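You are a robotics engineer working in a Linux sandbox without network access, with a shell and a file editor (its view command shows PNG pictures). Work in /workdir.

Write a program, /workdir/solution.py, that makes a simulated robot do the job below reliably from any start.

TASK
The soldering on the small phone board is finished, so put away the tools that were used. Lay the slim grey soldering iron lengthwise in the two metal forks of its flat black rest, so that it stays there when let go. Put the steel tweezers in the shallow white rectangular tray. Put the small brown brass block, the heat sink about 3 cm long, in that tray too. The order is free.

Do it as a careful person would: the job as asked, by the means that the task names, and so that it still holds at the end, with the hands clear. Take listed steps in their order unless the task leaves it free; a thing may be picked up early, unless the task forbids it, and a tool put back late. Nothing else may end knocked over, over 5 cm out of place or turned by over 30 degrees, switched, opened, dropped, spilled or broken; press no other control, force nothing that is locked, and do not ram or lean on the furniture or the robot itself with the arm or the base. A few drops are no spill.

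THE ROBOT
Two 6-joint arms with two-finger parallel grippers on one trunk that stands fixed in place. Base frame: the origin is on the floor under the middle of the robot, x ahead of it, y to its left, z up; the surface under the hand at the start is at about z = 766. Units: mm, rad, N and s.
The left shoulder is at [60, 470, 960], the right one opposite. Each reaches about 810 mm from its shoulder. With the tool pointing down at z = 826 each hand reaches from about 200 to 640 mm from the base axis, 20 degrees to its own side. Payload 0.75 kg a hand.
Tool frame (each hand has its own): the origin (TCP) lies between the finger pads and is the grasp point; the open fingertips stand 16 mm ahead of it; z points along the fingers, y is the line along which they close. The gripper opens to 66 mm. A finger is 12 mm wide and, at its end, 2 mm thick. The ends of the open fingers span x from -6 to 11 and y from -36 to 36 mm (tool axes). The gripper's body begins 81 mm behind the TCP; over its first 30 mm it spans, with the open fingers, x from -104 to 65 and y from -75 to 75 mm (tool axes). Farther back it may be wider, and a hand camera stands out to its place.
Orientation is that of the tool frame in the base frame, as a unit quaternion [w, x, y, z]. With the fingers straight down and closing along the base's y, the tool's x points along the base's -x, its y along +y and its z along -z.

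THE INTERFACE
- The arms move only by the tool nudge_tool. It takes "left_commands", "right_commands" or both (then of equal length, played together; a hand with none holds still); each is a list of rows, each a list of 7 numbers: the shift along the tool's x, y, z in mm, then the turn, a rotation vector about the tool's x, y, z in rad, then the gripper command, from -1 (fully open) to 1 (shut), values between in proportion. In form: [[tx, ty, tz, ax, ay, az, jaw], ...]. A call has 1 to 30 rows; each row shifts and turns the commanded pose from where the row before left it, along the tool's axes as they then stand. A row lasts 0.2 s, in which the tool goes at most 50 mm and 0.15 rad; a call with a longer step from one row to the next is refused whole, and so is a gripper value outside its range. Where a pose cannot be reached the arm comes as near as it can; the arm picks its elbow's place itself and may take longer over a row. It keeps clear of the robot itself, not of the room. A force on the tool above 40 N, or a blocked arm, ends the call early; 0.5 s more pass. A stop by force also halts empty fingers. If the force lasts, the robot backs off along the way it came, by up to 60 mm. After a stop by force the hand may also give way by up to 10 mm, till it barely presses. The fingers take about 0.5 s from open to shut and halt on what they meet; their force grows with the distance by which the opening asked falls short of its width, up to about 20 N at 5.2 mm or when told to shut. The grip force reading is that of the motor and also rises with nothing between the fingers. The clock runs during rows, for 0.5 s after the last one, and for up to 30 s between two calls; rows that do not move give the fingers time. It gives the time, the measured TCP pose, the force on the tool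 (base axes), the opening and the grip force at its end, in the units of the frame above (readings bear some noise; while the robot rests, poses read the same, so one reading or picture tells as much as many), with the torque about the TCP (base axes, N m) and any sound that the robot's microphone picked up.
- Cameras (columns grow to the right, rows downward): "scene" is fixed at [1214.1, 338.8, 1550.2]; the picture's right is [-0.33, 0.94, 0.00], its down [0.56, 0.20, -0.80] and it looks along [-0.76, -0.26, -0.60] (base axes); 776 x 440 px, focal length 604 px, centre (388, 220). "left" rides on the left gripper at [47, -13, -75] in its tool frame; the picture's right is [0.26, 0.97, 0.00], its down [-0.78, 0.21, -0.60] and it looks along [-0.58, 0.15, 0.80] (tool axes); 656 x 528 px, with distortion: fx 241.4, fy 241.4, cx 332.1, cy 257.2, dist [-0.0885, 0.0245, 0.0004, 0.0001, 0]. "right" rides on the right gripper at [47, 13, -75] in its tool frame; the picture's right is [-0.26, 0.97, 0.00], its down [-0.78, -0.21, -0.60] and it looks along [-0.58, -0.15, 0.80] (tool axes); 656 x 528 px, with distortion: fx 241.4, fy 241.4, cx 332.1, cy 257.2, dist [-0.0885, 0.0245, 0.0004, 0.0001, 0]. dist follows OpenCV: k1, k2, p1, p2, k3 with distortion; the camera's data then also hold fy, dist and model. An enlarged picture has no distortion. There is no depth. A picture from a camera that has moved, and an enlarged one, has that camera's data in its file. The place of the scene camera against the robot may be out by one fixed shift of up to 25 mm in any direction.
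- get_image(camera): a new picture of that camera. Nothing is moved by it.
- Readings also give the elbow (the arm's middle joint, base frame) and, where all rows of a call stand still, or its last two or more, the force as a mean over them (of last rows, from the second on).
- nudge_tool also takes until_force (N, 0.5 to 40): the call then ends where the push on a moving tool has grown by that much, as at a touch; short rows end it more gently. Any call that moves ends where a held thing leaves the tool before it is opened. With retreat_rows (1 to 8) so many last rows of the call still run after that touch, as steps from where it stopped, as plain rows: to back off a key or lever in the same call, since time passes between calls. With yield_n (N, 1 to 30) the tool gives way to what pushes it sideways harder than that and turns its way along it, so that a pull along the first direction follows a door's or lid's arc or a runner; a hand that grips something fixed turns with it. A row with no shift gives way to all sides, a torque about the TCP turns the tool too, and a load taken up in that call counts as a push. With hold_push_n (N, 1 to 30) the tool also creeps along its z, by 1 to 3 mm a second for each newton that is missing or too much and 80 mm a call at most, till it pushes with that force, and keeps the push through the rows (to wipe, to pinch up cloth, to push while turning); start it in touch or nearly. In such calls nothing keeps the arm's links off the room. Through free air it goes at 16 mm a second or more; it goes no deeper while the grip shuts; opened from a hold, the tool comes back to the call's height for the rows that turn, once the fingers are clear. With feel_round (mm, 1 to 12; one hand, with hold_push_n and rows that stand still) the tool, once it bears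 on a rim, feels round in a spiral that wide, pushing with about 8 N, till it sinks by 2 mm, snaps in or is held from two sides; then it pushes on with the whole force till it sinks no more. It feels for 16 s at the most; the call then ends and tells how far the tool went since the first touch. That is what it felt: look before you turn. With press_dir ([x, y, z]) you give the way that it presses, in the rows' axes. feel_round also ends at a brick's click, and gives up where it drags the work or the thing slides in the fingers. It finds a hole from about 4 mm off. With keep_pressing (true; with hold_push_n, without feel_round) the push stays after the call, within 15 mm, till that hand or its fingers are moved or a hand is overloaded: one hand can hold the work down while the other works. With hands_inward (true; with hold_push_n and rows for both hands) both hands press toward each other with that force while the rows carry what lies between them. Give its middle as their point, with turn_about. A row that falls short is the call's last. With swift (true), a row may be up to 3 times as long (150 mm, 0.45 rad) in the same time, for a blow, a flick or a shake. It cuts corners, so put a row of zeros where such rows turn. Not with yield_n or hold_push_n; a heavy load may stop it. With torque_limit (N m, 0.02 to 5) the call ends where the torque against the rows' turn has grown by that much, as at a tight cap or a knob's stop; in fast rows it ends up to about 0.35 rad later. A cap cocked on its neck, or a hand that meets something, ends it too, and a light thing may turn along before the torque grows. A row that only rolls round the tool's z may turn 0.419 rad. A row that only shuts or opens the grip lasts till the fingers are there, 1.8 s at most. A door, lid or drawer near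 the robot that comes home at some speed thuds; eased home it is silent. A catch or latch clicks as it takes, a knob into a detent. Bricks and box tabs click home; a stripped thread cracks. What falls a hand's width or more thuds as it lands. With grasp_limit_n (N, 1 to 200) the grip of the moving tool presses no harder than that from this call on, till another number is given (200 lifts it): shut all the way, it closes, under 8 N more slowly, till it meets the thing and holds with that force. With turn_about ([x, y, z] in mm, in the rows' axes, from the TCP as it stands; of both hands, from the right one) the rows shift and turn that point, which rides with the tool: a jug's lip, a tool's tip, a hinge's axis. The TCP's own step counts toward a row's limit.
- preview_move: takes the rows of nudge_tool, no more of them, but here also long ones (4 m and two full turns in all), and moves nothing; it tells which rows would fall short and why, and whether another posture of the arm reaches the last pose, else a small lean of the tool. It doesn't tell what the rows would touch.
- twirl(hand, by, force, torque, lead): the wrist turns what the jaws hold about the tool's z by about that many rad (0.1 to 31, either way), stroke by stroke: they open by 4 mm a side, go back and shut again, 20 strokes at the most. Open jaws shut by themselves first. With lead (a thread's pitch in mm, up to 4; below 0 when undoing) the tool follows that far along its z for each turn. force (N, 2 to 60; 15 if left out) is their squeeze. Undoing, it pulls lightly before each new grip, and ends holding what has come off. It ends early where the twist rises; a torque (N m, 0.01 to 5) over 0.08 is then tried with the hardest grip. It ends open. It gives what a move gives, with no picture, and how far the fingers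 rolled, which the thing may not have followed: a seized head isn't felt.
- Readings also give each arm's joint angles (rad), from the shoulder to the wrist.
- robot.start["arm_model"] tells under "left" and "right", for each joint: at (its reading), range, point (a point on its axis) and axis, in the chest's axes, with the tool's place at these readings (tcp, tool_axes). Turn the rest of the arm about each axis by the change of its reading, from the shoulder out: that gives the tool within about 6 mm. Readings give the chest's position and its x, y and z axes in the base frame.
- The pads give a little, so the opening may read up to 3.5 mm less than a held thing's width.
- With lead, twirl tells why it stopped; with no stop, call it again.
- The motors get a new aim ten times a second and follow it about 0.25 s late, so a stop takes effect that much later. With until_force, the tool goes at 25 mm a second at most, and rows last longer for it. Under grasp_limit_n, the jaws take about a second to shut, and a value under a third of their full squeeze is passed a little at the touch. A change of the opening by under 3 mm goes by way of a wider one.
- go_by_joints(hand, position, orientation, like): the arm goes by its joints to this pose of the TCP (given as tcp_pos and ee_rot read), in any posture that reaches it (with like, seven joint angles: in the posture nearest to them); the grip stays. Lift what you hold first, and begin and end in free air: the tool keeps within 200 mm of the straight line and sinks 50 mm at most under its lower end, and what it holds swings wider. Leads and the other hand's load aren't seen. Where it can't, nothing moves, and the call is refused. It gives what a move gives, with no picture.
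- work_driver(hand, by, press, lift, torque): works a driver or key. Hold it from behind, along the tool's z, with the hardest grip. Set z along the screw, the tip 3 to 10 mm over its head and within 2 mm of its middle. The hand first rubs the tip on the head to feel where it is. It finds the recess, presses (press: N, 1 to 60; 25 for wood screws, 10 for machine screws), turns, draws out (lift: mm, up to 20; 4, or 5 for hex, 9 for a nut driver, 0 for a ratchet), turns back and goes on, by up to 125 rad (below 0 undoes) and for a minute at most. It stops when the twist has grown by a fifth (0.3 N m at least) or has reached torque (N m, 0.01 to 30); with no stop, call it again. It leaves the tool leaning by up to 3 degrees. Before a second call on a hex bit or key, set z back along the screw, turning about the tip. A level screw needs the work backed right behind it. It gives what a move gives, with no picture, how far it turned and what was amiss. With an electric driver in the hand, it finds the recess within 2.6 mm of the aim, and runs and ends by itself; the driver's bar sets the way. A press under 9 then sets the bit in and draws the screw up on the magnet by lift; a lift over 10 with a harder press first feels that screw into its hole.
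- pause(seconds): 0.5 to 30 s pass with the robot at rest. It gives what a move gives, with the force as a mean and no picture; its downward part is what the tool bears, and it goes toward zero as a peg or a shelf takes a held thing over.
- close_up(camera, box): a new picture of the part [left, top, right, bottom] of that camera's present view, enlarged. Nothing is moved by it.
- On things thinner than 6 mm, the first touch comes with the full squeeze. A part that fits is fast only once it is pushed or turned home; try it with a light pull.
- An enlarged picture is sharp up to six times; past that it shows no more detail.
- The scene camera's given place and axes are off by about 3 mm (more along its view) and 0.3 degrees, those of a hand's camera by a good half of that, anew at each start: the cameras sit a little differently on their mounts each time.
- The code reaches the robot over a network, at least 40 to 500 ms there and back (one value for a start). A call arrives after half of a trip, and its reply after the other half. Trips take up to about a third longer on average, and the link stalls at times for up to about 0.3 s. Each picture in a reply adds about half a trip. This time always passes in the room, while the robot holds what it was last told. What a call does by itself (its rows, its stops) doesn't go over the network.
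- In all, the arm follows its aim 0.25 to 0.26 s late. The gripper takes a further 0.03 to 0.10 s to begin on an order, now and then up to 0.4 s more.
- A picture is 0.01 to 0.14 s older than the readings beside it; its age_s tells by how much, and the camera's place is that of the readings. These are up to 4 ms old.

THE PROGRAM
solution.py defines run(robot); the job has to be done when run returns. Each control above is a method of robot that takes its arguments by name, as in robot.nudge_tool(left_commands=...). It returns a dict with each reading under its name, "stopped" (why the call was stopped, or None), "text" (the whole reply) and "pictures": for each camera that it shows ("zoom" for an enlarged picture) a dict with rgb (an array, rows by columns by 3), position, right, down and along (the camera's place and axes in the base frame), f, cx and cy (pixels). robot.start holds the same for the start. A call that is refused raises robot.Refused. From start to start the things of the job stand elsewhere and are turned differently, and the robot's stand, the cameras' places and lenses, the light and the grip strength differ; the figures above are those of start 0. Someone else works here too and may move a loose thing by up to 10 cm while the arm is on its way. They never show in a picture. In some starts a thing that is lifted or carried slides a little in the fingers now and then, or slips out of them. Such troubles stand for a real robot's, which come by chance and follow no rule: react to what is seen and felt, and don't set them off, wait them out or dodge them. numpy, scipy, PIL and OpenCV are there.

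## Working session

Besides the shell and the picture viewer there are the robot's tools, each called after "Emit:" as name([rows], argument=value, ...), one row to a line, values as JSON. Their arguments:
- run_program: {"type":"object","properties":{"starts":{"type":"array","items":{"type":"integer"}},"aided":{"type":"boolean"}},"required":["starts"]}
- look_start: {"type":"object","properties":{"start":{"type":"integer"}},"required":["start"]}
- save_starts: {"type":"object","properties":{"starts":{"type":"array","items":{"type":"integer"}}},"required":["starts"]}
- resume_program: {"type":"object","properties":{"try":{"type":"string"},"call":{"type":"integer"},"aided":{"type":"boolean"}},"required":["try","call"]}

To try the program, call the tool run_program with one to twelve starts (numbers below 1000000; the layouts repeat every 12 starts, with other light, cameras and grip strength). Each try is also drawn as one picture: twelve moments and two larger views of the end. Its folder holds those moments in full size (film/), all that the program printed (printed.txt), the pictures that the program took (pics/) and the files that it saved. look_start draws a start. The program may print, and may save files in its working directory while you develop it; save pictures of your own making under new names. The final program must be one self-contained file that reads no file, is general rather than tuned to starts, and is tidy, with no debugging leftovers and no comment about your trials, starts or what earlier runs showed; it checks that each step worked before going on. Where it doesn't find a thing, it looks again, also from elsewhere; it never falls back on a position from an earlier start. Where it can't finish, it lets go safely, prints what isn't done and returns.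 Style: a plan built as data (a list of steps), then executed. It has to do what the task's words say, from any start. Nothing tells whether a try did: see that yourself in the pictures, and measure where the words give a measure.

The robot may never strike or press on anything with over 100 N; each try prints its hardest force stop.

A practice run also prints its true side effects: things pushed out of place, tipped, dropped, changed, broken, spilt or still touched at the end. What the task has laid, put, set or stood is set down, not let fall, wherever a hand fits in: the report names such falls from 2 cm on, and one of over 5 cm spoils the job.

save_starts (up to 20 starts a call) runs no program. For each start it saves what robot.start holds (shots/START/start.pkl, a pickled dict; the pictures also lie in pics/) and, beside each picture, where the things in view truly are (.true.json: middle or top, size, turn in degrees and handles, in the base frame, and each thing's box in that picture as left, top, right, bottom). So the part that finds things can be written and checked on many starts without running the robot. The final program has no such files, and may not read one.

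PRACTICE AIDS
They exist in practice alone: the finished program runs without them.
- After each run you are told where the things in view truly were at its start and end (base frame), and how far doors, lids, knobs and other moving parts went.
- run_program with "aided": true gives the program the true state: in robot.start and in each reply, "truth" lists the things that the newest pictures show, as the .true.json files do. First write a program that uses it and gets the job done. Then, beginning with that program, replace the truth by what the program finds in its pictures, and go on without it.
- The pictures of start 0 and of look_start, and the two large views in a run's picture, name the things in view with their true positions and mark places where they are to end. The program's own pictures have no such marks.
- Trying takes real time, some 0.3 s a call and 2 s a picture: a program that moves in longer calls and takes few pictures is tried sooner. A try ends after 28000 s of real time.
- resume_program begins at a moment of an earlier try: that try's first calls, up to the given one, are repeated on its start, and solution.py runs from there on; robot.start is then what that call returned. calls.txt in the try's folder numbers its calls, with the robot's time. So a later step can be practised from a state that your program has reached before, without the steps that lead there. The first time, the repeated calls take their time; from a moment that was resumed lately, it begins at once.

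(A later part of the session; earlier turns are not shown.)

Emit:
run_program(starts=[3,5,20,21,22,23,24,25,26,27,28,29], aided=true)

```text
start 3: the program ran to its end; ended at 30 s after 22 calls; force stops 0; side effects: none; picture: runs/008_start3/film.png
truly, at the start (base frame, mm): soldering iron middle [366.0, -87.0, 776.0], turned -23.0 degrees; iron rest top [447.0, -102.0, 804.0], turned 153.0 degrees; steel tweezers middle [411.0, 99.0, 775.0], turned 173.0 degrees; parts tray top [460.0, 170.0, 770.0], turned -92.0 degrees; brass heat sink middle [610.0, 57.0, 774.0], turned 83.0 degrees; tweezer leaf middle [402.0, 101.0, 775.0], turned to -0.0 degrees (shut 0.0, open 10.0); hot air wand middle [382.0, 331.0, 902.0], turned -96.0 degrees; red test plug middle [380.0, 282.0, 811.0], turned -99.0 degrees; parts tray middle [460.0, 170.0, 774.0], turned -90.0 degrees; meter max button middle [458.0, 262.0, 802.0], slid to -0.0 (shut 0.0, open 2.0); black test plug middle [371.0, 292.0, 805.0], turned -99.0 degrees; phone main board middle [422.0, 33.0, 771.0], turned -83.0 degrees; sim holder middle [400.0, 24.0, 772.0], turned -83.0 degrees; meter range dial middle [424.0, 293.0, 802.0], turned to -0.0 degrees (shut -120.0, open 120.0); shield can middle [424.0, 16.0, 772.0], turned -83.0 degrees; multimeter middle [457.0, 286.0, 781.0], turned -99.0 degrees
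truly, at the end (base frame, mm): soldering iron middle [366.0, -87.0, 776.0], turned -23.0 degrees; iron rest top [447.0, -102.0, 804.0], turned 153.0 degrees; steel tweezers middle [411.0, 99.0, 775.0], turned 173.0 degrees; parts tray top [460.0, 170.0, 770.0], turned -92.0 degrees; brass heat sink middle [610.0, 57.0, 774.0], turned 83.0 degrees; hot air wand middle [382.0, 331.0, 902.0], turned -96.0 degrees; red test plug middle [380.0, 282.0, 811.0], turned -99.0 degrees; black test plug middle [371.0, 292.0, 805.0], turned -99.0 degrees; glue cap middle [334.0, -309.0, 767.0], turned -93.0 degrees; meter range dial middle [424.0, 293.0, 802.0], turned to -0.0 degrees (shut -120.0, open 120.0); glue tube middle [392.0, -312.0, 775.0], turned -93.0 degrees; meter max button middle [458.0, 262.0, 802.0], slid to -0.0 (shut 0.0, open 2.0); black usb-c plug middle [411.0, -288.0, 763.0], turned -86.0 degrees; gold usb-c plug middle [388.0, -347.0, 763.0], turned -96.0 degrees; round opening pick middle [445.0, -200.0, 770.0], turned -90.0 degrees; tweezer leaf middle [402.0, 101.0, 775.0], turned to -0.0 degrees (shut 0.0, open 10.0)
truly, parts that move: tweezer leaf turns from 0 (shut) to 10 (open) degrees: -0 at the start, -0 to -0 on the way, -0 at the end; meter max button slides from 0 (shut) to 2 (open) mm: -0 at the start, -0 to -0 on the way, -0 at the end; meter range dial turns from -120 (shut) to 120 (open) degrees: -0 at the start, -0 to -0 on the way, -0 at the end; iron temperature knob turns from -120 (shut) to 120 (open) degrees: 0 at the start, 0 to 0 on the way, 0 at the end; air flow knob turns from -120 (shut) to 120 (open) degrees: -120 at the start, -120 to -120 on the way, -120 at the end

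start 5: the program ran to its end; ended at 37 s after 23 calls; force stops 0; side effects: none; picture: runs/008_start5/film.png
truly, at the start (base frame, mm): soldering iron middle [364.0, -36.0, 776.0], turned -25.0 degrees; iron rest top [445.0, -53.0, 803.0], turned 148.0 degrees; steel tweezers middle [411.0, 149.0, 775.0], turned 172.0 degrees; parts tray top [460.0, 220.0, 770.0], turned -92.0 degrees; brass heat sink middle [519.0, 127.0, 774.0], turned -51.0 degrees; hot air wand middle [382.0, 381.0, 902.0], turned -96.0 degrees; meter max button middle [458.0, 312.0, 802.0], slid to -0.0 (shut 0.0, open 2.0); meter hold button middle [466.0, 363.0, 798.0], slid to -0.0 (shut 0.0, open 2.0); meter range dial middle [424.0, 343.0, 802.0], turned to -0.0 degrees (shut -120.0, open 120.0); red test plug middle [380.0, 332.0, 811.0], turned -99.0 degrees; multimeter middle [457.0, 336.0, 781.0], turned -99.0 degrees; black test plug middle [371.0, 342.0, 805.0], turned -99.0 degrees; iron temperature knob middle [351.0, 463.0, 849.0], turned to 0.0 degrees (shut -120.0, open 120.0); rework station middle [470.0, 480.0, 851.0], turned -85.0 degrees; parts tray middle [460.0, 220.0, 774.0], turned -90.0 degrees; needle pick middle [559.0, 398.0, 764.0], turned 96.0 degrees
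truly, at the end (base frame, mm): soldering iron middle [364.0, -36.0, 776.0], turned -25.0 degrees; iron rest top [445.0, -53.0, 803.0], turned 148.0 degrees; steel tweezers middle [411.0, 149.0, 775.0], turned 172.0 degrees; parts tray top [460.0, 220.0, 770.0], turned -92.0 degrees; brass heat sink middle [519.0, 127.0, 774.0], turned -51.0 degrees; hot air wand middle [382.0, 381.0, 902.0], turned -96.0 degrees; red test plug middle [380.0, 332.0, 811.0], turned -99.0 degrees; black test plug middle [371.0, 342.0, 805.0], turned -99.0 degrees; glue cap middle [334.0, -259.0, 767.0], turned -93.0 degrees; glue tube middle [392.0, -262.0, 775.0], turned -93.0 degrees; meter range dial middle [424.0, 343.0, 802.0], turned to -0.0 degrees (shut -120.0, open 120.0); cable tag middle [395.0, -245.0, 762.0], turned -90.0 degrees; tweezer leaf middle [402.0, 151.0, 775.0], turned to -0.0 degrees (shut 0.0, open 10.0); gold usb-c plug middle [388.0, -297.0, 763.0], turned -96.0 degrees; black usb-c plug middle [411.0, -238.0, 763.0], turned -86.0 degrees; meter max button middle [458.0, 312.0, 802.0], slid to -0.0 (shut 0.0, open 2.0)
truly, parts that move: meter max button slides from 0 (shut) to 2 (open) mm: -0 at the start, -0 to -0 on the way, -0 at the end; meter hold button slides from 0 (shut) to 2 (open) mm: -0 at the start, -0 to -0 on the way, -0 at the end; meter range dial turns from -120 (shut) to 120 (open) degrees: -0 at the start, -0 to -0 on the way, -0 at the end; iron temperature knob turns from -120 (shut) to 120 (open) degrees: 0 at the start, 0 to 0 on the way, 0 at the end; tweezer leaf turns from 0 (shut) to 10 (open) degrees: -0 at the start, -0 to -0 on the way, -0 at the end; uv torch button slides from 0 (shut) to 2 (open) mm: -0 at the start, -0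 to -0 on the way, -0 at the end

start 20: the program ran to its end; ended at 32 s after 21 calls; force stops 0; side effects: none; picture: runs/008_start20/film.png
truly, at the start (base frame, mm): soldering iron middle [416.0, -37.0, 776.0], turned -23.0 degrees; iron rest top [497.0, -51.0, 804.0], turned 153.0 degrees; steel tweezers middle [461.0, 149.0, 775.0], turned 172.0 degrees; parts tray top [510.0, 220.0, 770.0], turned -92.0 degrees; brass heat sink middle [568.0, 121.0, 774.0], turned -51.0 degrees; round opening pick middle [495.0, -150.0, 770.0], turned -90.0 degrees; dirty usb cable middle [504.0, -117.0, 771.0]; hot air wand middle [432.0, 381.0, 902.0], turned -96.0 degrees; iron rest middle [509.0, -57.0, 801.0], turned -116.0 degrees; red backing film middle [515.0, -140.0, 770.0], turned -90.0 degrees; glue cap middle [384.0, -259.0, 767.0], turned -93.0 degrees; cable tag middle [445.0, -245.0, 762.0], turned -90.0 degrees; black usb-c plug middle [461.0, -238.0, 763.0], turned -86.0 degrees; glue tube middle [442.0, -262.0, 775.0], turned -93.0 degrees; blue bit holder middle [496.0, -239.0, 763.0], turned -71.0 degrees; brown usb-c plug middle [545.0, -168.0, 769.0], turned -76.0 degrees
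truly, at the end (base frame, mm): soldering iron middle [416.0, -37.0, 776.0], turned -23.0 degrees; iron rest top [497.0, -51.0, 804.0], turned 153.0 degrees; steel tweezers middle [461.0, 149.0, 775.0], turned 172.0 degrees; parts tray top [510.0, 220.0, 770.0], turned -92.0 degrees; brass heat sink middle [568.0, 121.0, 774.0], turned -51.0 degrees; hot air wand middle [432.0, 381.0, 902.0], turned -96.0 degrees; red test plug middle [430.0, 332.0, 811.0], turned -99.0 degrees; glue cap middle [384.0, -259.0, 767.0], turned -93.0 degrees; black test plug middle [421.0, 342.0, 805.0], turned -99.0 degrees; glue tube middle [442.0, -262.0, 775.0], turned -93.0 degrees; meter range dial middle [474.0, 343.0, 802.0], turned to -0.0 degrees (shut -120.0, open 120.0); tweezer leaf middle [452.0, 151.0, 775.0], turned to -0.0 degrees (shut 0.0, open 10.0); gold usb-c plug middle [438.0, -297.0, 763.0], turned -96.0 degrees; black usb-c plug middle [461.0, -238.0, 763.0], turned -86.0 degrees; charging port board middle [442.0, -318.0, 760.0], turned -90.0 degrees; meter max button middle [508.0, 312.0, 802.0], slid to -0.0 (shut 0.0, open 2.0)
truly, parts that move: uv torch button slides from 0 (shut) to 2 (open) mm: -0 at the start, -0 to -0 on the way, -0 at the end; iron temperature knob turns from -120 (shut) to 120 (open) degrees: 0 at the start, 0 to 0 on the way, 0 at the end; meter range dial turns from -120 (shut) to 120 (open) degrees: -0 at the start, -0 to -0 on the way, -0 at the end; tweezer leaf turns from 0 (shut) to 10 (open) degrees: -0 at the start, -0 to -0 on the way, -0 at the end; meter max button slides from 0 (shut) to 2 (open) mm: -0 at the start, -0 to -0 on the way, -0 at the end

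start 21: the program ran to its end; ended at 35 s after 21 calls; force stops 0; side effects: none; picture: runs/008_start21/film.png
truly, at the start (base frame, mm): soldering iron middle [362.0, -36.0, 776.0], turned -27.0 degrees; iron rest top [446.0, -51.0, 803.0], turned 150.0 degrees; steel tweezers middle [411.0, 149.0, 775.0], turned 173.0 degrees; parts tray top [460.0, 220.0, 770.0], turned -92.0 degrees; brass heat sink middle [600.0, 111.0, 774.0], turned -103.0 degrees; hot air wand middle [382.0, 381.0, 902.0], turned -96.0 degrees; red test plug middle [380.0, 332.0, 811.0], turned -99.0 degrees; black test plug middle [371.0, 342.0, 805.0], turned -99.0 degrees; meter max button middle [458.0, 312.0, 802.0], slid to -0.0 (shut 0.0, open 2.0); meter range dial middle [424.0, 343.0, 802.0], turned to -0.0 degrees (shut -120.0, open 120.0); iron rest middle [457.0, -57.0, 801.0], turned -119.0 degrees; dirty usb cable middle [454.0, -117.0, 771.0]; round opening pick middle [445.0, -150.0, 770.0], turned -90.0 degrees; red backing film middle [465.0, -140.0, 770.0], turned -90.0 degrees; meter hold button middle [466.0, 363.0, 798.0], slid to -0.0 (shut 0.0, open 2.0); iron temperature knob middle [351.0, 463.0, 849.0], turned to 0.0 degrees (shut -120.0, open 120.0)
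truly, at the end (base frame, mm): soldering iron middle [362.0, -36.0, 776.0], turned -27.0 degrees; iron rest top [446.0, -51.0, 803.0], turned 150.0 degrees; steel tweezers middle [411.0, 149.0, 775.0], turned 173.0 degrees; parts tray top [460.0, 220.0, 770.0], turned -92.0 degrees; brass heat sink middle [600.0, 111.0, 774.0], turned -103.0 degrees; hot air wand middle [382.0, 381.0, 902.0], turned -96.0 degrees; red test plug middle [380.0, 332.0, 811.0], turned -99.0 degrees; black test plug middle [371.0, 342.0, 805.0], turned -99.0 degrees; glue cap middle [334.0, -259.0, 767.0], turned -93.0 degrees; glue tube middle [392.0, -262.0, 775.0], turned -93.0 degrees; meter range dial middle [424.0, 343.0, 802.0], turned to -0.0 degrees (shut -120.0, open 120.0); gold usb-c plug middle [388.0, -297.0, 763.0], turned -96.0 degrees; tweezer leaf middle [402.0, 151.0, 775.0], turned to -0.0 degrees (shut 0.0, open 10.0); black usb-c plug middle [411.0, -238.0, 763.0], turned -86.0 degrees; charging port board middle [392.0, -318.0, 760.0], turned -90.0 degrees; meter max button middle [458.0, 312.0, 802.0], slid to -0.0 (shut 0.0, open 2.0)
truly, parts that move: meter max button slides from 0 (shut) to 2 (open) mm: -0 at the start, -0 to -0 on the way, -0 at the end; meter range dial turns from -120 (shut) to 120 (open) degrees: -0 at the start, -0 to -0 on the way, -0 at the end; meter hold button slides from 0 (shut) to 2 (open) mm: -0 at the start, -0 to -0 on the way, -0 at the end; iron temperature knob turns from -120 (shut) to 120 (open) degrees: 0 at the start, 0 to 0 on the way, 0 at the end; tweezer leaf turns from 0 (shut) to 10 (open) degrees: -0 at the start, -0 to -0 on the way, -0 at the end; uv torch button slides from 0 (shut) to 2 (open) mm: -0 at the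 start, -0 to -0 on the way, -0 at the end

start 22: the program ran to its end; ended at 33 s after 23 calls; force stops 0; side effects: none; picture: runs/008_start22/film.png
truly, at the start (base frame, mm): soldering iron middle [366.0, -87.0, 776.0], turned -23.0 degrees; iron rest top [447.0, -102.0, 804.0], turned 153.0 degrees; steel tweezers middle [411.0, 98.0, 775.0], turned 173.0 degrees; parts tray top [460.0, 170.0, 770.0], turned -92.0 degrees; brass heat sink middle [538.0, 67.0, 774.0], turned -105.0 degrees; hot air wand middle [382.0, 331.0, 902.0], turned -96.0 degrees; red test plug middle [381.0, 282.0, 811.0], turned -99.0 degrees; black test plug middle [371.0, 292.0, 805.0], turned -99.0 degrees; meter max button middle [458.0, 262.0, 802.0], slid to -0.0 (shut 0.0, open 2.0); meter range dial middle [424.0, 293.0, 802.0], turned to -0.0 degrees (shut -120.0, open 120.0); parts tray middle [460.0, 170.0, 774.0], turned -90.0 degrees; tweezer leaf middle [402.0, 100.0, 775.0], turned to -0.0 degrees (shut 0.0, open 10.0); multimeter middle [457.0, 286.0, 781.0], turned -99.0 degrees; meter hold button middle [466.0, 313.0, 798.0], slid to -0.0 (shut 0.0, open 2.0); iron temperature knob middle [351.0, 412.0, 849.0], turned to 0.0 degrees (shut -120.0, open 120.0); phone main board middle [422.0, 32.0, 771.0], turned -83.0 degrees
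truly, at the end (base frame, mm): soldering iron middle [366.0, -87.0, 776.0], turned -23.0 degrees; iron rest top [447.0, -102.0, 804.0], turned 153.0 degrees; steel tweezers middle [411.0, 98.0, 775.0], turned 173.0 degrees; parts tray top [460.0, 170.0, 770.0], turned -92.0 degrees; brass heat sink middle [538.0, 67.0, 774.0], turned -105.0 degrees; hot air wand middle [382.0, 331.0, 902.0], turned -96.0 degrees; red test plug middle [381.0, 282.0, 811.0], turned -99.0 degrees; black test plug middle [371.0, 292.0, 805.0], turned -99.0 degrees; glue cap middle [334.0, -309.0, 767.0], turned -93.0 degrees; meter range dial middle [424.0, 293.0, 802.0], turned to -0.0 degrees (shut -120.0, open 120.0); meter max button middle [458.0, 262.0, 802.0], slid to -0.0 (shut 0.0, open 2.0); glue tube middle [392.0, -312.0, 775.0], turned -93.0 degrees; black usb-c plug middle [411.0, -288.0, 763.0], turned -86.0 degrees; gold usb-c plug middle [388.0, -347.0, 763.0], turned -96.0 degrees; meter hold button middle [466.0, 313.0, 798.0], slid to -0.0 (shut 0.0, open 2.0); tweezer leaf middle [402.0, 100.0, 775.0], turned to -0.0 degrees (shut 0.0, open 10.0)
truly, parts that move: meter max button slides from 0 (shut) to 2 (open) mm: -0 at the start, -0 to -0 on the way, -0 at the end; meter range dial turns from -120 (shut) to 120 (open) degrees: -0 at the start, -0 to -0 on the way, -0 at the end; tweezer leaf turns from 0 (shut) to 10 (open) degrees: -0 at the start, -0 to -0 on the way, -0 at the end; meter hold button slides from 0 (shut) to 2 (open) mm: -0 at the start, -0 to -0 on the way, -0 at the end; iron temperature knob turns from -120 (shut) to 120 (open) degrees: 0 at the start, 0 to 0 on the way, 0 at the end; air flow knob turns from -120 (shut) to 120 (open)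 degrees: -120 at the start, -120 to -120 on the way, -120 at the end

start 23: the program ran to its end; ended at 32 s after 21 calls; force stops 0; side effects: none; picture: runs/008_start23/film.png
truly, at the start (base frame, mm): soldering iron middle [412.0, 15.0, 776.0], turned -27.0 degrees; iron rest top [496.0, -4.0, 803.0], turned 150.0 degrees; steel tweezers middle [461.0, 198.0, 775.0], turned 173.0 degrees; parts tray top [510.0, 270.0, 770.0], turned -92.0 degrees; brass heat sink middle [600.0, 178.0, 774.0], turned 147.0 degrees; hot air wand middle [432.0, 431.0, 902.0], turned -96.0 degrees; red test plug middle [431.0, 382.0, 811.0], turned -99.0 degrees; black test plug middle [421.0, 392.0, 805.0], turned -99.0 degrees; meter max button middle [508.0, 362.0, 802.0], slid to -0.0 (shut 0.0, open 2.0); meter range dial middle [474.0, 393.0, 802.0], turned to -0.0 degrees (shut -120.0, open 120.0); parts tray middle [510.0, 270.0, 774.0], turned -90.0 degrees; tweezer leaf middle [452.0, 200.0, 775.0], turned to -0.0 degrees (shut 0.0, open 10.0); meter hold button middle [516.0, 413.0, 798.0], slid to -0.0 (shut 0.0, open 2.0); multimeter middle [507.0, 386.0, 781.0], turned -99.0 degrees; glue cap middle [384.0, -209.0, 767.0], turned -93.0 degrees; iron temperature knob middle [401.0, 512.0, 849.0], turned to 0.0 degrees (shut -120.0, open 120.0)
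truly, at the end (base frame, mm): soldering iron middle [412.0, 15.0, 776.0], turned -27.0 degrees; iron rest top [496.0, -4.0, 803.0], turned 150.0 degrees; steel tweezers middle [461.0, 198.0, 775.0], turned 173.0 degrees; parts tray top [510.0, 270.0, 770.0], turned -92.0 degrees; brass heat sink middle [600.0, 178.0, 774.0], turned 147.0 degrees; hot air wand middle [432.0, 431.0, 902.0], turned -96.0 degrees; glue cap middle [384.0, -209.0, 767.0], turned -93.0 degrees; red test plug middle [431.0, 382.0, 811.0], turned -99.0 degrees; glue tube middle [442.0, -212.0, 775.0], turned -93.0 degrees; black test plug middle [421.0, 392.0, 805.0], turned -99.0 degrees; gold usb-c plug middle [438.0, -247.0, 763.0], turned -96.0 degrees; tweezer leaf middle [452.0, 200.0, 775.0], turned to -0.0 degrees (shut 0.0, open 10.0); charging port board middle [442.0, -268.0, 760.0], turned -90.0 degrees; cable tag middle [445.0, -195.0, 762.0], turned -90.0 degrees; black usb-c plug middle [461.0, -188.0, 763.0], turned -86.0 degrees; sim holder middle [450.0, 124.0, 772.0], turned -83.0 degrees
truly, parts that move: meter max button slides from 0 (shut) to 2 (open) mm: -0 at the start, -0 to -0 on the way, -0 at the end; meter range dial turns from -120 (shut) to 120 (open) degrees: -0 at the start, -0 to -0 on the way, -0 at the end; tweezer leaf turns from 0 (shut) to 10 (open) degrees: -0 at the start, -0 to -0 on the way, -0 at the end; meter hold button slides from 0 (shut) to 2 (open) mm: -0 at the start, -0 to -0 on the way, -0 at the end; iron temperature knob turns from -120 (shut) to 120 (open) degrees: 0 at the start, 0 to 0 on the way, 0 at the end; uv torch button slides from 0 (shut) to 2 (open) mm: -0 at the start, -0 to -0 on the way, -0 at the end

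start 24: the program ran to its end; ended at 41 s after 26 calls; force stops 0; side effects: none; picture: runs/008_start24/film.png
truly, at the start (base frame, mm): soldering iron middle [362.0, -36.0, 776.0], turned -27.0 degrees; iron rest top [446.0, -51.0, 803.0], turned 150.0 degrees; steel tweezers middle [411.0, 148.0, 775.0], turned 172.0 degrees; parts tray top [460.0, 220.0, 770.0], turned -92.0 degrees; brass heat sink middle [596.0, 88.0, 774.0], turned -32.0 degrees; iron rest middle [457.0, -57.0, 801.0], turned -119.0 degrees; round opening pick middle [445.0, -150.0, 770.0], turned -90.0 degrees; dirty usb cable middle [454.0, -117.0, 771.0]; hot air wand middle [382.0, 381.0, 902.0], turned -96.0 degrees; red backing film middle [465.0, -140.0, 770.0], turned -90.0 degrees; glue cap middle [334.0, -259.0, 767.0], turned -93.0 degrees; tweezer leaf middle [402.0, 150.0, 775.0], turned to -0.0 degrees (shut 0.0, open 10.0); glue tube middle [392.0, -262.0, 775.0], turned -93.0 degrees; cable tag middle [395.0, -245.0, 762.0], turned -90.0 degrees; black usb-c plug middle [411.0, -238.0, 763.0], turned -86.0 degrees; red test plug middle [381.0, 332.0, 811.0], turned -99.0 degrees
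truly, at the end (base frame, mm): soldering iron middle [362.0, -36.0, 776.0], turned -27.0 degrees; iron rest top [446.0, -51.0, 803.0], turned 150.0 degrees; steel tweezers middle [411.0, 148.0, 775.0], turned 172.0 degrees; parts tray top [460.0, 220.0, 770.0], turned -92.0 degrees; brass heat sink middle [596.0, 88.0, 774.0], turned -32.0 degrees; hot air wand middle [382.0, 381.0, 902.0], turned -96.0 degrees; red test plug middle [381.0, 332.0, 811.0], turned -99.0 degrees; black test plug middle [371.0, 342.0, 805.0], turned -99.0 degrees; glue cap middle [334.0, -259.0, 767.0], turned -93.0 degrees; glue tube middle [392.0, -262.0, 775.0], turned -93.0 degrees; tweezer leaf middle [402.0, 150.0, 775.0], turned to -0.0 degrees (shut 0.0, open 10.0); gold usb-c plug middle [388.0, -297.0, 763.0], turned -96.0 degrees; meter range dial middle [424.0, 343.0, 802.0], turned to -0.0 degrees (shut -120.0, open 120.0); black usb-c plug middle [411.0, -238.0, 763.0], turned -86.0 degrees; charging port board middle [392.0, -318.0, 760.0], turned -90.0 degrees; meter max button middle [458.0, 312.0, 802.0], slid to -0.0 (shut 0.0, open 2.0)
truly, parts that move: tweezer leaf turns from 0 (shut) to 10 (open) degrees: -0 at the start, -0 to -0 on the way, -0 at the end; meter range dial turns from -120 (shut) to 120 (open) degrees: -0 at the start, -0 to -0 on the way, -0 at the end; iron temperature knob turns from -120 (shut) to 120 (open) degrees: 0 at the start, 0 to 0 on the way, 0 at the end; meter max button slides from 0 (shut) to 2 (open) mm: -0 at the start, -0 to -0 on the way, -0 at the end; uv torch button slides from 0 (shut) to 2 (open) mm: -0 at the start, -0 to -0 on the way, -0 at the end

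start 25: the program ran to its end; ended at 33 s after 23 calls; force stops 0; side effects: none; picture: runs/008_start25/film.png
truly, at the start (base frame, mm): soldering iron middle [363.0, -36.0, 776.0], turned -26.0 degrees; iron rest top [446.0, -53.0, 803.0], turned 150.0 degrees; steel tweezers middle [411.0, 148.0, 775.0], turned 173.0 degrees; parts tray top [460.0, 220.0, 770.0], turned -92.0 degrees; brass heat sink middle [597.0, 118.0, 774.0], turned -76.0 degrees; hot air wand middle [382.0, 381.0, 902.0], turned -96.0 degrees; red test plug middle [381.0, 332.0, 811.0], turned -99.0 degrees; meter max button middle [458.0, 312.0, 802.0], slid to -0.0 (shut 0.0, open 2.0); black test plug middle [371.0, 342.0, 805.0], turned -99.0 degrees; meter range dial middle [424.0, 343.0, 802.0], turned to -0.0 degrees (shut -120.0, open 120.0); parts tray middle [460.0, 220.0, 774.0], turned -90.0 degrees; iron rest middle [458.0, -59.0, 800.0], turned -119.0 degrees; multimeter middle [457.0, 336.0, 781.0], turned -99.0 degrees; tweezer leaf middle [402.0, 150.0, 775.0], turned to -0.0 degrees (shut 0.0, open 10.0); meter hold button middle [466.0, 363.0, 798.0], slid to -0.0 (shut 0.0, open 2.0); dirty usb cable middle [454.0, -117.0, 771.0]
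truly, at the end (base frame, mm): soldering iron middle [363.0, -36.0, 776.0], turned -26.0 degrees; iron rest top [446.0, -53.0, 803.0], turned 150.0 degrees; steel tweezers middle [411.0, 148.0, 775.0], turned 173.0 degrees; parts tray top [460.0, 220.0, 770.0], turned -92.0 degrees; brass heat sink middle [597.0, 118.0, 774.0], turned -76.0 degrees; hot air wand middle [382.0, 381.0, 902.0], turned -96.0 degrees; red test plug middle [381.0, 332.0, 811.0], turned -99.0 degrees; black test plug middle [371.0, 342.0, 805.0], turned -99.0 degrees; glue cap middle [334.0, -259.0, 767.0], turned -93.0 degrees; glue tube middle [392.0, -262.0, 775.0], turned -93.0 degrees; meter range dial middle [424.0, 343.0, 802.0], turned to -0.0 degrees (shut -120.0, open 120.0); gold usb-c plug middle [388.0, -297.0, 763.0], turned -96.0 degrees; tweezer leaf middle [402.0, 150.0, 775.0], turned to -0.0 degrees (shut 0.0, open 10.0); black usb-c plug middle [411.0, -238.0, 763.0], turned -86.0 degrees; meter max button middle [458.0, 312.0, 802.0], slid to -0.0 (shut 0.0, open 2.0); charging port board middle [392.0, -318.0, 760.0], turned -90.0 degrees
truly, parts that move: meter max button slides from 0 (shut) to 2 (open) mm: -0 at the start, -0 to -0 on the way, -0 at the end; meter range dial turns from -120 (shut) to 120 (open) degrees: -0 at the start, -0 to -0 on the way, -0 at the end; tweezer leaf turns from 0 (shut) to 10 (open) degrees: -0 at the start, -0 to -0 on the way, -0 at the end; meter hold button slides from 0 (shut) to 2 (open) mm: -0 at the start, -0 to -0 on the way, -0 at the end; iron temperature knob turns from -120 (shut) to 120 (open) degrees: 0 at the start, 0 to 0 on the way, 0 at the end; uv torch button slides from 0 (shut) to 2 (open) mm: -0 at the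 start, -0 to -0 on the way, -0 at the end

start 26: the program ran to its end; ended at 33 s after 23 calls; force stops 0; side effects: none; picture: runs/008_start26/film.png
truly, at the start (base frame, mm): soldering iron middle [362.0, -36.0, 776.0], turned -27.0 degrees; iron rest top [446.0, -51.0, 803.0], turned 151.0 degrees; steel tweezers middle [411.0, 148.0, 775.0], turned 172.0 degrees; parts tray top [460.0, 220.0, 770.0], turned -92.0 degrees; brass heat sink middle [607.0, 94.0, 774.0], turned 35.0 degrees; hot air wand middle [382.0, 381.0, 902.0], turned -96.0 degrees; round opening pick middle [445.0, -150.0, 770.0], turned -90.0 degrees; dirty usb cable middle [454.0, -117.0, 771.0]; red backing film middle [465.0, -140.0, 770.0], turned -90.0 degrees; red test plug middle [381.0, 332.0, 811.0], turned -99.0 degrees; iron rest middle [458.0, -57.0, 801.0], turned -119.0 degrees; black usb-c plug middle [411.0, -238.0, 763.0], turned -86.0 degrees; uv torch button middle [520.0, -177.0, 786.0], slid to -0.0 (shut 0.0, open 2.0); steel spudger middle [498.0, -259.0, 804.0], turned 121.0 degrees; glue tube middle [392.0, -262.0, 775.0], turned -93.0 degrees; brown usb-c plug middle [495.0, -168.0, 769.0], turned -76.0 degrees
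truly, at the end (base frame, mm): soldering iron middle [362.0, -36.0, 776.0], turned -27.0 degrees; iron rest top [446.0, -51.0, 803.0], turned 151.0 degrees; steel tweezers middle [411.0, 148.0, 775.0], turned 172.0 degrees; parts tray top [460.0, 220.0, 770.0], turned -92.0 degrees; brass heat sink middle [607.0, 94.0, 774.0], turned 35.0 degrees; hot air wand middle [382.0, 381.0, 902.0], turned -96.0 degrees; red test plug middle [381.0, 332.0, 811.0], turned -99.0 degrees; black test plug middle [371.0, 342.0, 805.0], turned -99.0 degrees; glue cap middle [334.0, -259.0, 767.0], turned -93.0 degrees; glue tube middle [392.0, -262.0, 775.0], turned -93.0 degrees; meter range dial middle [424.0, 343.0, 802.0], turned to -0.0 degrees (shut -120.0, open 120.0); gold usb-c plug middle [388.0, -297.0, 763.0], turned -96.0 degrees; tweezer leaf middle [402.0, 150.0, 775.0], turned to -0.0 degrees (shut 0.0, open 10.0); black usb-c plug middle [411.0, -238.0, 763.0], turned -86.0 degrees; meter max button middle [458.0, 312.0, 802.0], slid to -0.0 (shut 0.0, open 2.0); charging port board middle [392.0, -318.0, 760.0], turned -90.0 degrees
truly, parts that move: uv torch button slides from 0 (shut) to 2 (open) mm: -0 at the start, -0 to -0 on the way, -0 at the end; iron temperature knob turns from -120 (shut) to 120 (open) degrees: 0 at the start, 0 to 0 on the way, 0 at the end; meter range dial turns from -120 (shut) to 120 (open) degrees: -0 at the start, -0 to -0 on the way, -0 at the end; tweezer leaf turns from 0 (shut) to 10 (open) degrees: -0 at the start, -0 to -0 on the way, -0 at the end; meter max button slides from 0 (shut) to 2 (open) mm: -0 at the start, -0 to -0 on the way, -0 at the end

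start 27: the program ran to its end; ended at 39 s after 20 calls; force stops 0; side effects: none; picture: runs/008_start27/film.png
truly, at the start (base frame, mm): soldering iron middle [366.0, -87.0, 776.0], turned -23.0 degrees; iron rest top [447.0, -102.0, 804.0], turned 153.0 degrees; steel tweezers middle [411.0, 98.0, 775.0], turned 173.0 degrees; parts tray top [460.0, 170.0, 770.0], turned -92.0 degrees; brass heat sink middle [610.0, 57.0, 774.0], turned 82.0 degrees; iron rest middle [459.0, -107.0, 801.0], turned -117.0 degrees; dirty usb cable middle [454.0, -167.0, 771.0]; sim holder middle [400.0, 24.0, 772.0], turned -83.0 degrees; shield can middle [424.0, 16.0, 772.0], turned -83.0 degrees; round opening pick middle [445.0, -200.0, 770.0], turned -90.0 degrees; red backing film middle [465.0, -190.0, 770.0], turned -90.0 degrees; phone main board middle [422.0, 32.0, 771.0], turned -83.0 degrees; hot air wand middle [382.0, 331.0, 902.0], turned -96.0 degrees; soldering mat middle [514.0, -28.0, 768.0], turned -83.0 degrees; brown usb-c plug middle [495.0, -218.0, 769.0], turned -76.0 degrees; red rubbing stone middle [543.0, -69.0, 776.0], turned -82.0 degrees
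truly, at the end (base frame, mm): soldering iron middle [366.0, -87.0, 776.0], turned -23.0 degrees; iron rest top [447.0, -102.0, 804.0], turned 153.0 degrees; steel tweezers middle [411.0, 98.0, 775.0], turned 173.0 degrees; parts tray top [460.0, 170.0, 770.0], turned -92.0 degrees; brass heat sink middle [610.0, 57.0, 774.0], turned 82.0 degrees; hot air wand middle [382.0, 331.0, 902.0], turned -96.0 degrees; red test plug middle [381.0, 282.0, 811.0], turned -99.0 degrees; black test plug middle [371.0, 292.0, 805.0], turned -99.0 degrees; glue cap middle [334.0, -309.0, 767.0], turned -93.0 degrees; meter range dial middle [424.0, 293.0, 802.0], turned to -0.0 degrees (shut -120.0, open 120.0); glue tube middle [392.0, -312.0, 775.0], turned -93.0 degrees; meter max button middle [458.0, 262.0, 802.0], slid to -0.0 (shut 0.0, open 2.0); black usb-c plug middle [411.0, -288.0, 763.0], turned -86.0 degrees; gold usb-c plug middle [388.0, -347.0, 763.0], turned -96.0 degrees; round opening pick middle [445.0, -200.0, 770.0], turned -90.0 degrees; tweezer leaf middle [402.0, 100.0, 775.0], turned to -0.0 degrees (shut 0.0, open 10.0)
truly, parts that move: iron temperature knob turns from -120 (shut) to 120 (open) degrees: 0 at the start, 0 to 0 on the way, 0 at the end; meter range dial turns from -120 (shut) to 120 (open) degrees: -0 at the start, -0 to -0 on the way, -0 at the end; air flow knob turns from -120 (shut) to 120 (open) degrees: -120 at the start, -120 to -120 on the way, -120 at the end; iron switch slides from 0 (shut) to 12 (open) mm: -0 at the start, -0 to -0 on the way, -0 at the end; meter max button slides from 0 (shut) to 2 (open) mm: -0 at the start, -0 to -0 on the way, -0 at the end; tweezer leaf turns from 0 (shut) to 10 (open) degrees: -0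 at the start, -0 to -0 on the way, -0 at the end

start 28: the program ran to its end; ended at 35 s after 21 calls; force stops 0; side effects: none; picture: runs/008_start28/film.png
truly, at the start (base frame, mm): soldering iron middle [362.0, -35.0, 776.0], turned -27.0 degrees; iron rest top [446.0, -51.0, 803.0], turned 150.0 degrees; steel tweezers middle [411.0, 149.0, 775.0], turned 173.0 degrees; parts tray top [460.0, 220.0, 770.0], turned -92.0 degrees; brass heat sink middle [592.0, 126.0, 774.0], turned 161.0 degrees; hot air wand middle [382.0, 381.0, 902.0], turned -96.0 degrees; red test plug middle [380.0, 332.0, 811.0], turned -99.0 degrees; tweezer leaf middle [402.0, 151.0, 775.0], turned to -0.0 degrees (shut 0.0, open 10.0); black test plug middle [371.0, 342.0, 805.0], turned -99.0 degrees; meter max button middle [458.0, 312.0, 802.0], slid to -0.0 (shut 0.0, open 2.0); parts tray middle [460.0, 220.0, 774.0], turned -90.0 degrees; iron rest middle [458.0, -57.0, 800.0], turned -119.0 degrees; meter range dial middle [424.0, 343.0, 802.0], turned to -0.0 degrees (shut -120.0, open 120.0); sim holder middle [400.0, 74.0, 772.0], turned -83.0 degrees; phone main board middle [422.0, 83.0, 771.0], turned -83.0 degrees; dirty usb cable middle [454.0, -117.0, 771.0]
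truly, at the end (base frame, mm): soldering iron middle [362.0, -35.0, 776.0], turned -27.0 degrees; iron rest top [446.0, -51.0, 803.0], turned 150.0 degrees; steel tweezers middle [411.0, 149.0, 775.0], turned 173.0 degrees; parts tray top [460.0, 220.0, 770.0], turned -92.0 degrees; brass heat sink middle [592.0, 126.0, 774.0], turned 161.0 degrees; hot air wand middle [382.0, 381.0, 902.0], turned -96.0 degrees; red test plug middle [380.0, 332.0, 811.0], turned -99.0 degrees; black test plug middle [371.0, 342.0, 805.0], turned -99.0 degrees; glue cap middle [334.0, -259.0, 767.0], turned -93.0 degrees; glue tube middle [392.0, -262.0, 775.0], turned -93.0 degrees; meter range dial middle [424.0, 343.0, 802.0], turned to -0.0 degrees (shut -120.0, open 120.0); gold usb-c plug middle [388.0, -297.0, 763.0], turned -96.0 degrees; tweezer leaf middle [402.0, 151.0, 775.0], turned to -0.0 degrees (shut 0.0, open 10.0); black usb-c plug middle [411.0, -238.0, 763.0], turned -86.0 degrees; charging port board middle [392.0, -318.0, 760.0], turned -90.0 degrees; meter max button middle [458.0, 312.0, 802.0], slid to -0.0 (shut 0.0, open 2.0)
truly, parts that move: tweezer leaf turns from 0 (shut) to 10 (open) degrees: -0 at the start, -0 to -0 on the way, -0 at the end; meter max button slides from 0 (shut) to 2 (open) mm: -0 at the start, -0 to -0 on the way, -0 at the end; meter range dial turns from -120 (shut) to 120 (open) degrees: -0 at the start, -0 to -0 on the way, -0 at the end; iron temperature knob turns from -120 (shut) to 120 (open) degrees: 0 at the start, 0 to 0 on the way, 0 at the end; uv torch button slides from 0 (shut) to 2 (open) mm: -0 at the start, -0 to -0 on the way, -0 at the end

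start 29: the program ran to its end; ended at 35 s after 21 calls; force stops 0; side effects: none; picture: runs/008_start29/film.png
truly, at the start (base frame, mm): soldering iron middle [364.0, -36.0, 776.0], turned -25.0 degrees; iron rest top [445.0, -53.0, 803.0], turned 148.0 degrees; steel tweezers middle [411.0, 149.0, 775.0], turned 172.0 degrees; parts tray top [460.0, 220.0, 770.0], turned -92.0 degrees; brass heat sink middle [519.0, 127.0, 774.0], turned -51.0 degrees; hot air wand middle [382.0, 381.0, 902.0], turned -96.0 degrees; red test plug middle [380.0, 332.0, 811.0], turned -99.0 degrees; black test plug middle [371.0, 342.0, 805.0], turned -99.0 degrees; iron rest middle [456.0, -60.0, 800.0], turned -121.0 degrees; meter max button middle [458.0, 312.0, 802.0], slid to -0.0 (shut 0.0, open 2.0); meter range dial middle [424.0, 343.0, 802.0], turned to -0.0 degrees (shut -120.0, open 120.0); dirty usb cable middle [454.0, -117.0, 771.0]; round opening pick middle [445.0, -150.0, 770.0], turned -90.0 degrees; tweezer leaf middle [402.0, 151.0, 775.0], turned to -0.0 degrees (shut 0.0, open 10.0); red backing film middle [465.0, -140.0, 770.0], turned -90.0 degrees; parts tray middle [460.0, 220.0, 774.0], turned -90.0 degrees
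truly, at the end (base frame, mm): soldering iron middle [364.0, -36.0, 776.0], turned -25.0 degrees; iron rest top [445.0, -53.0, 803.0], turned 148.0 degrees; steel tweezers middle [411.0, 149.0, 775.0], turned 172.0 degrees; parts tray top [460.0, 220.0, 770.0], turned -92.0 degrees; brass heat sink middle [519.0, 127.0, 774.0], turned -51.0 degrees; hot air wand middle [382.0, 381.0, 902.0], turned -96.0 degrees; red test plug middle [380.0, 332.0, 811.0], turned -99.0 degrees; black test plug middle [371.0, 342.0, 805.0], turned -99.0 degrees; glue cap middle [334.0, -259.0, 767.0], turned -93.0 degrees; glue tube middle [392.0, -262.0, 775.0], turned -93.0 degrees; meter range dial middle [424.0, 343.0, 802.0], turned to -0.0 degrees (shut -120.0, open 120.0); tweezer leaf middle [402.0, 151.0, 775.0], turned to -0.0 degrees (shut 0.0, open 10.0); gold usb-c plug middle [388.0, -297.0, 763.0], turned -96.0 degrees; meter max button middle [458.0, 312.0, 802.0], slid to -0.0 (shut 0.0, open 2.0); black usb-c plug middle [411.0, -238.0, 763.0], turned -86.0 degrees; charging port board middle [392.0, -318.0, 760.0], turned -90.0 degrees
truly, parts that move: meter max button slides from 0 (shut) to 2 (open) mm: -0 at the start, -0 to -0 on the way, -0 at the end; meter range dial turns from -120 (shut) to 120 (open) degrees: -0 at the start, -0 to -0 on the way, -0 at the end; tweezer leaf turns from 0 (shut) to 10 (open) degrees: -0 at the start, -0 to -0 on the way, -0 at the end; iron temperature knob turns from -120 (shut) to 120 (open) degrees: 0 at the start, 0 to 0 on the way, 0 at the end; uv torch button slides from 0 (shut) to 2 (open) mm: -0 at the start, -0 to -0 on the way, -0 at the end
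```

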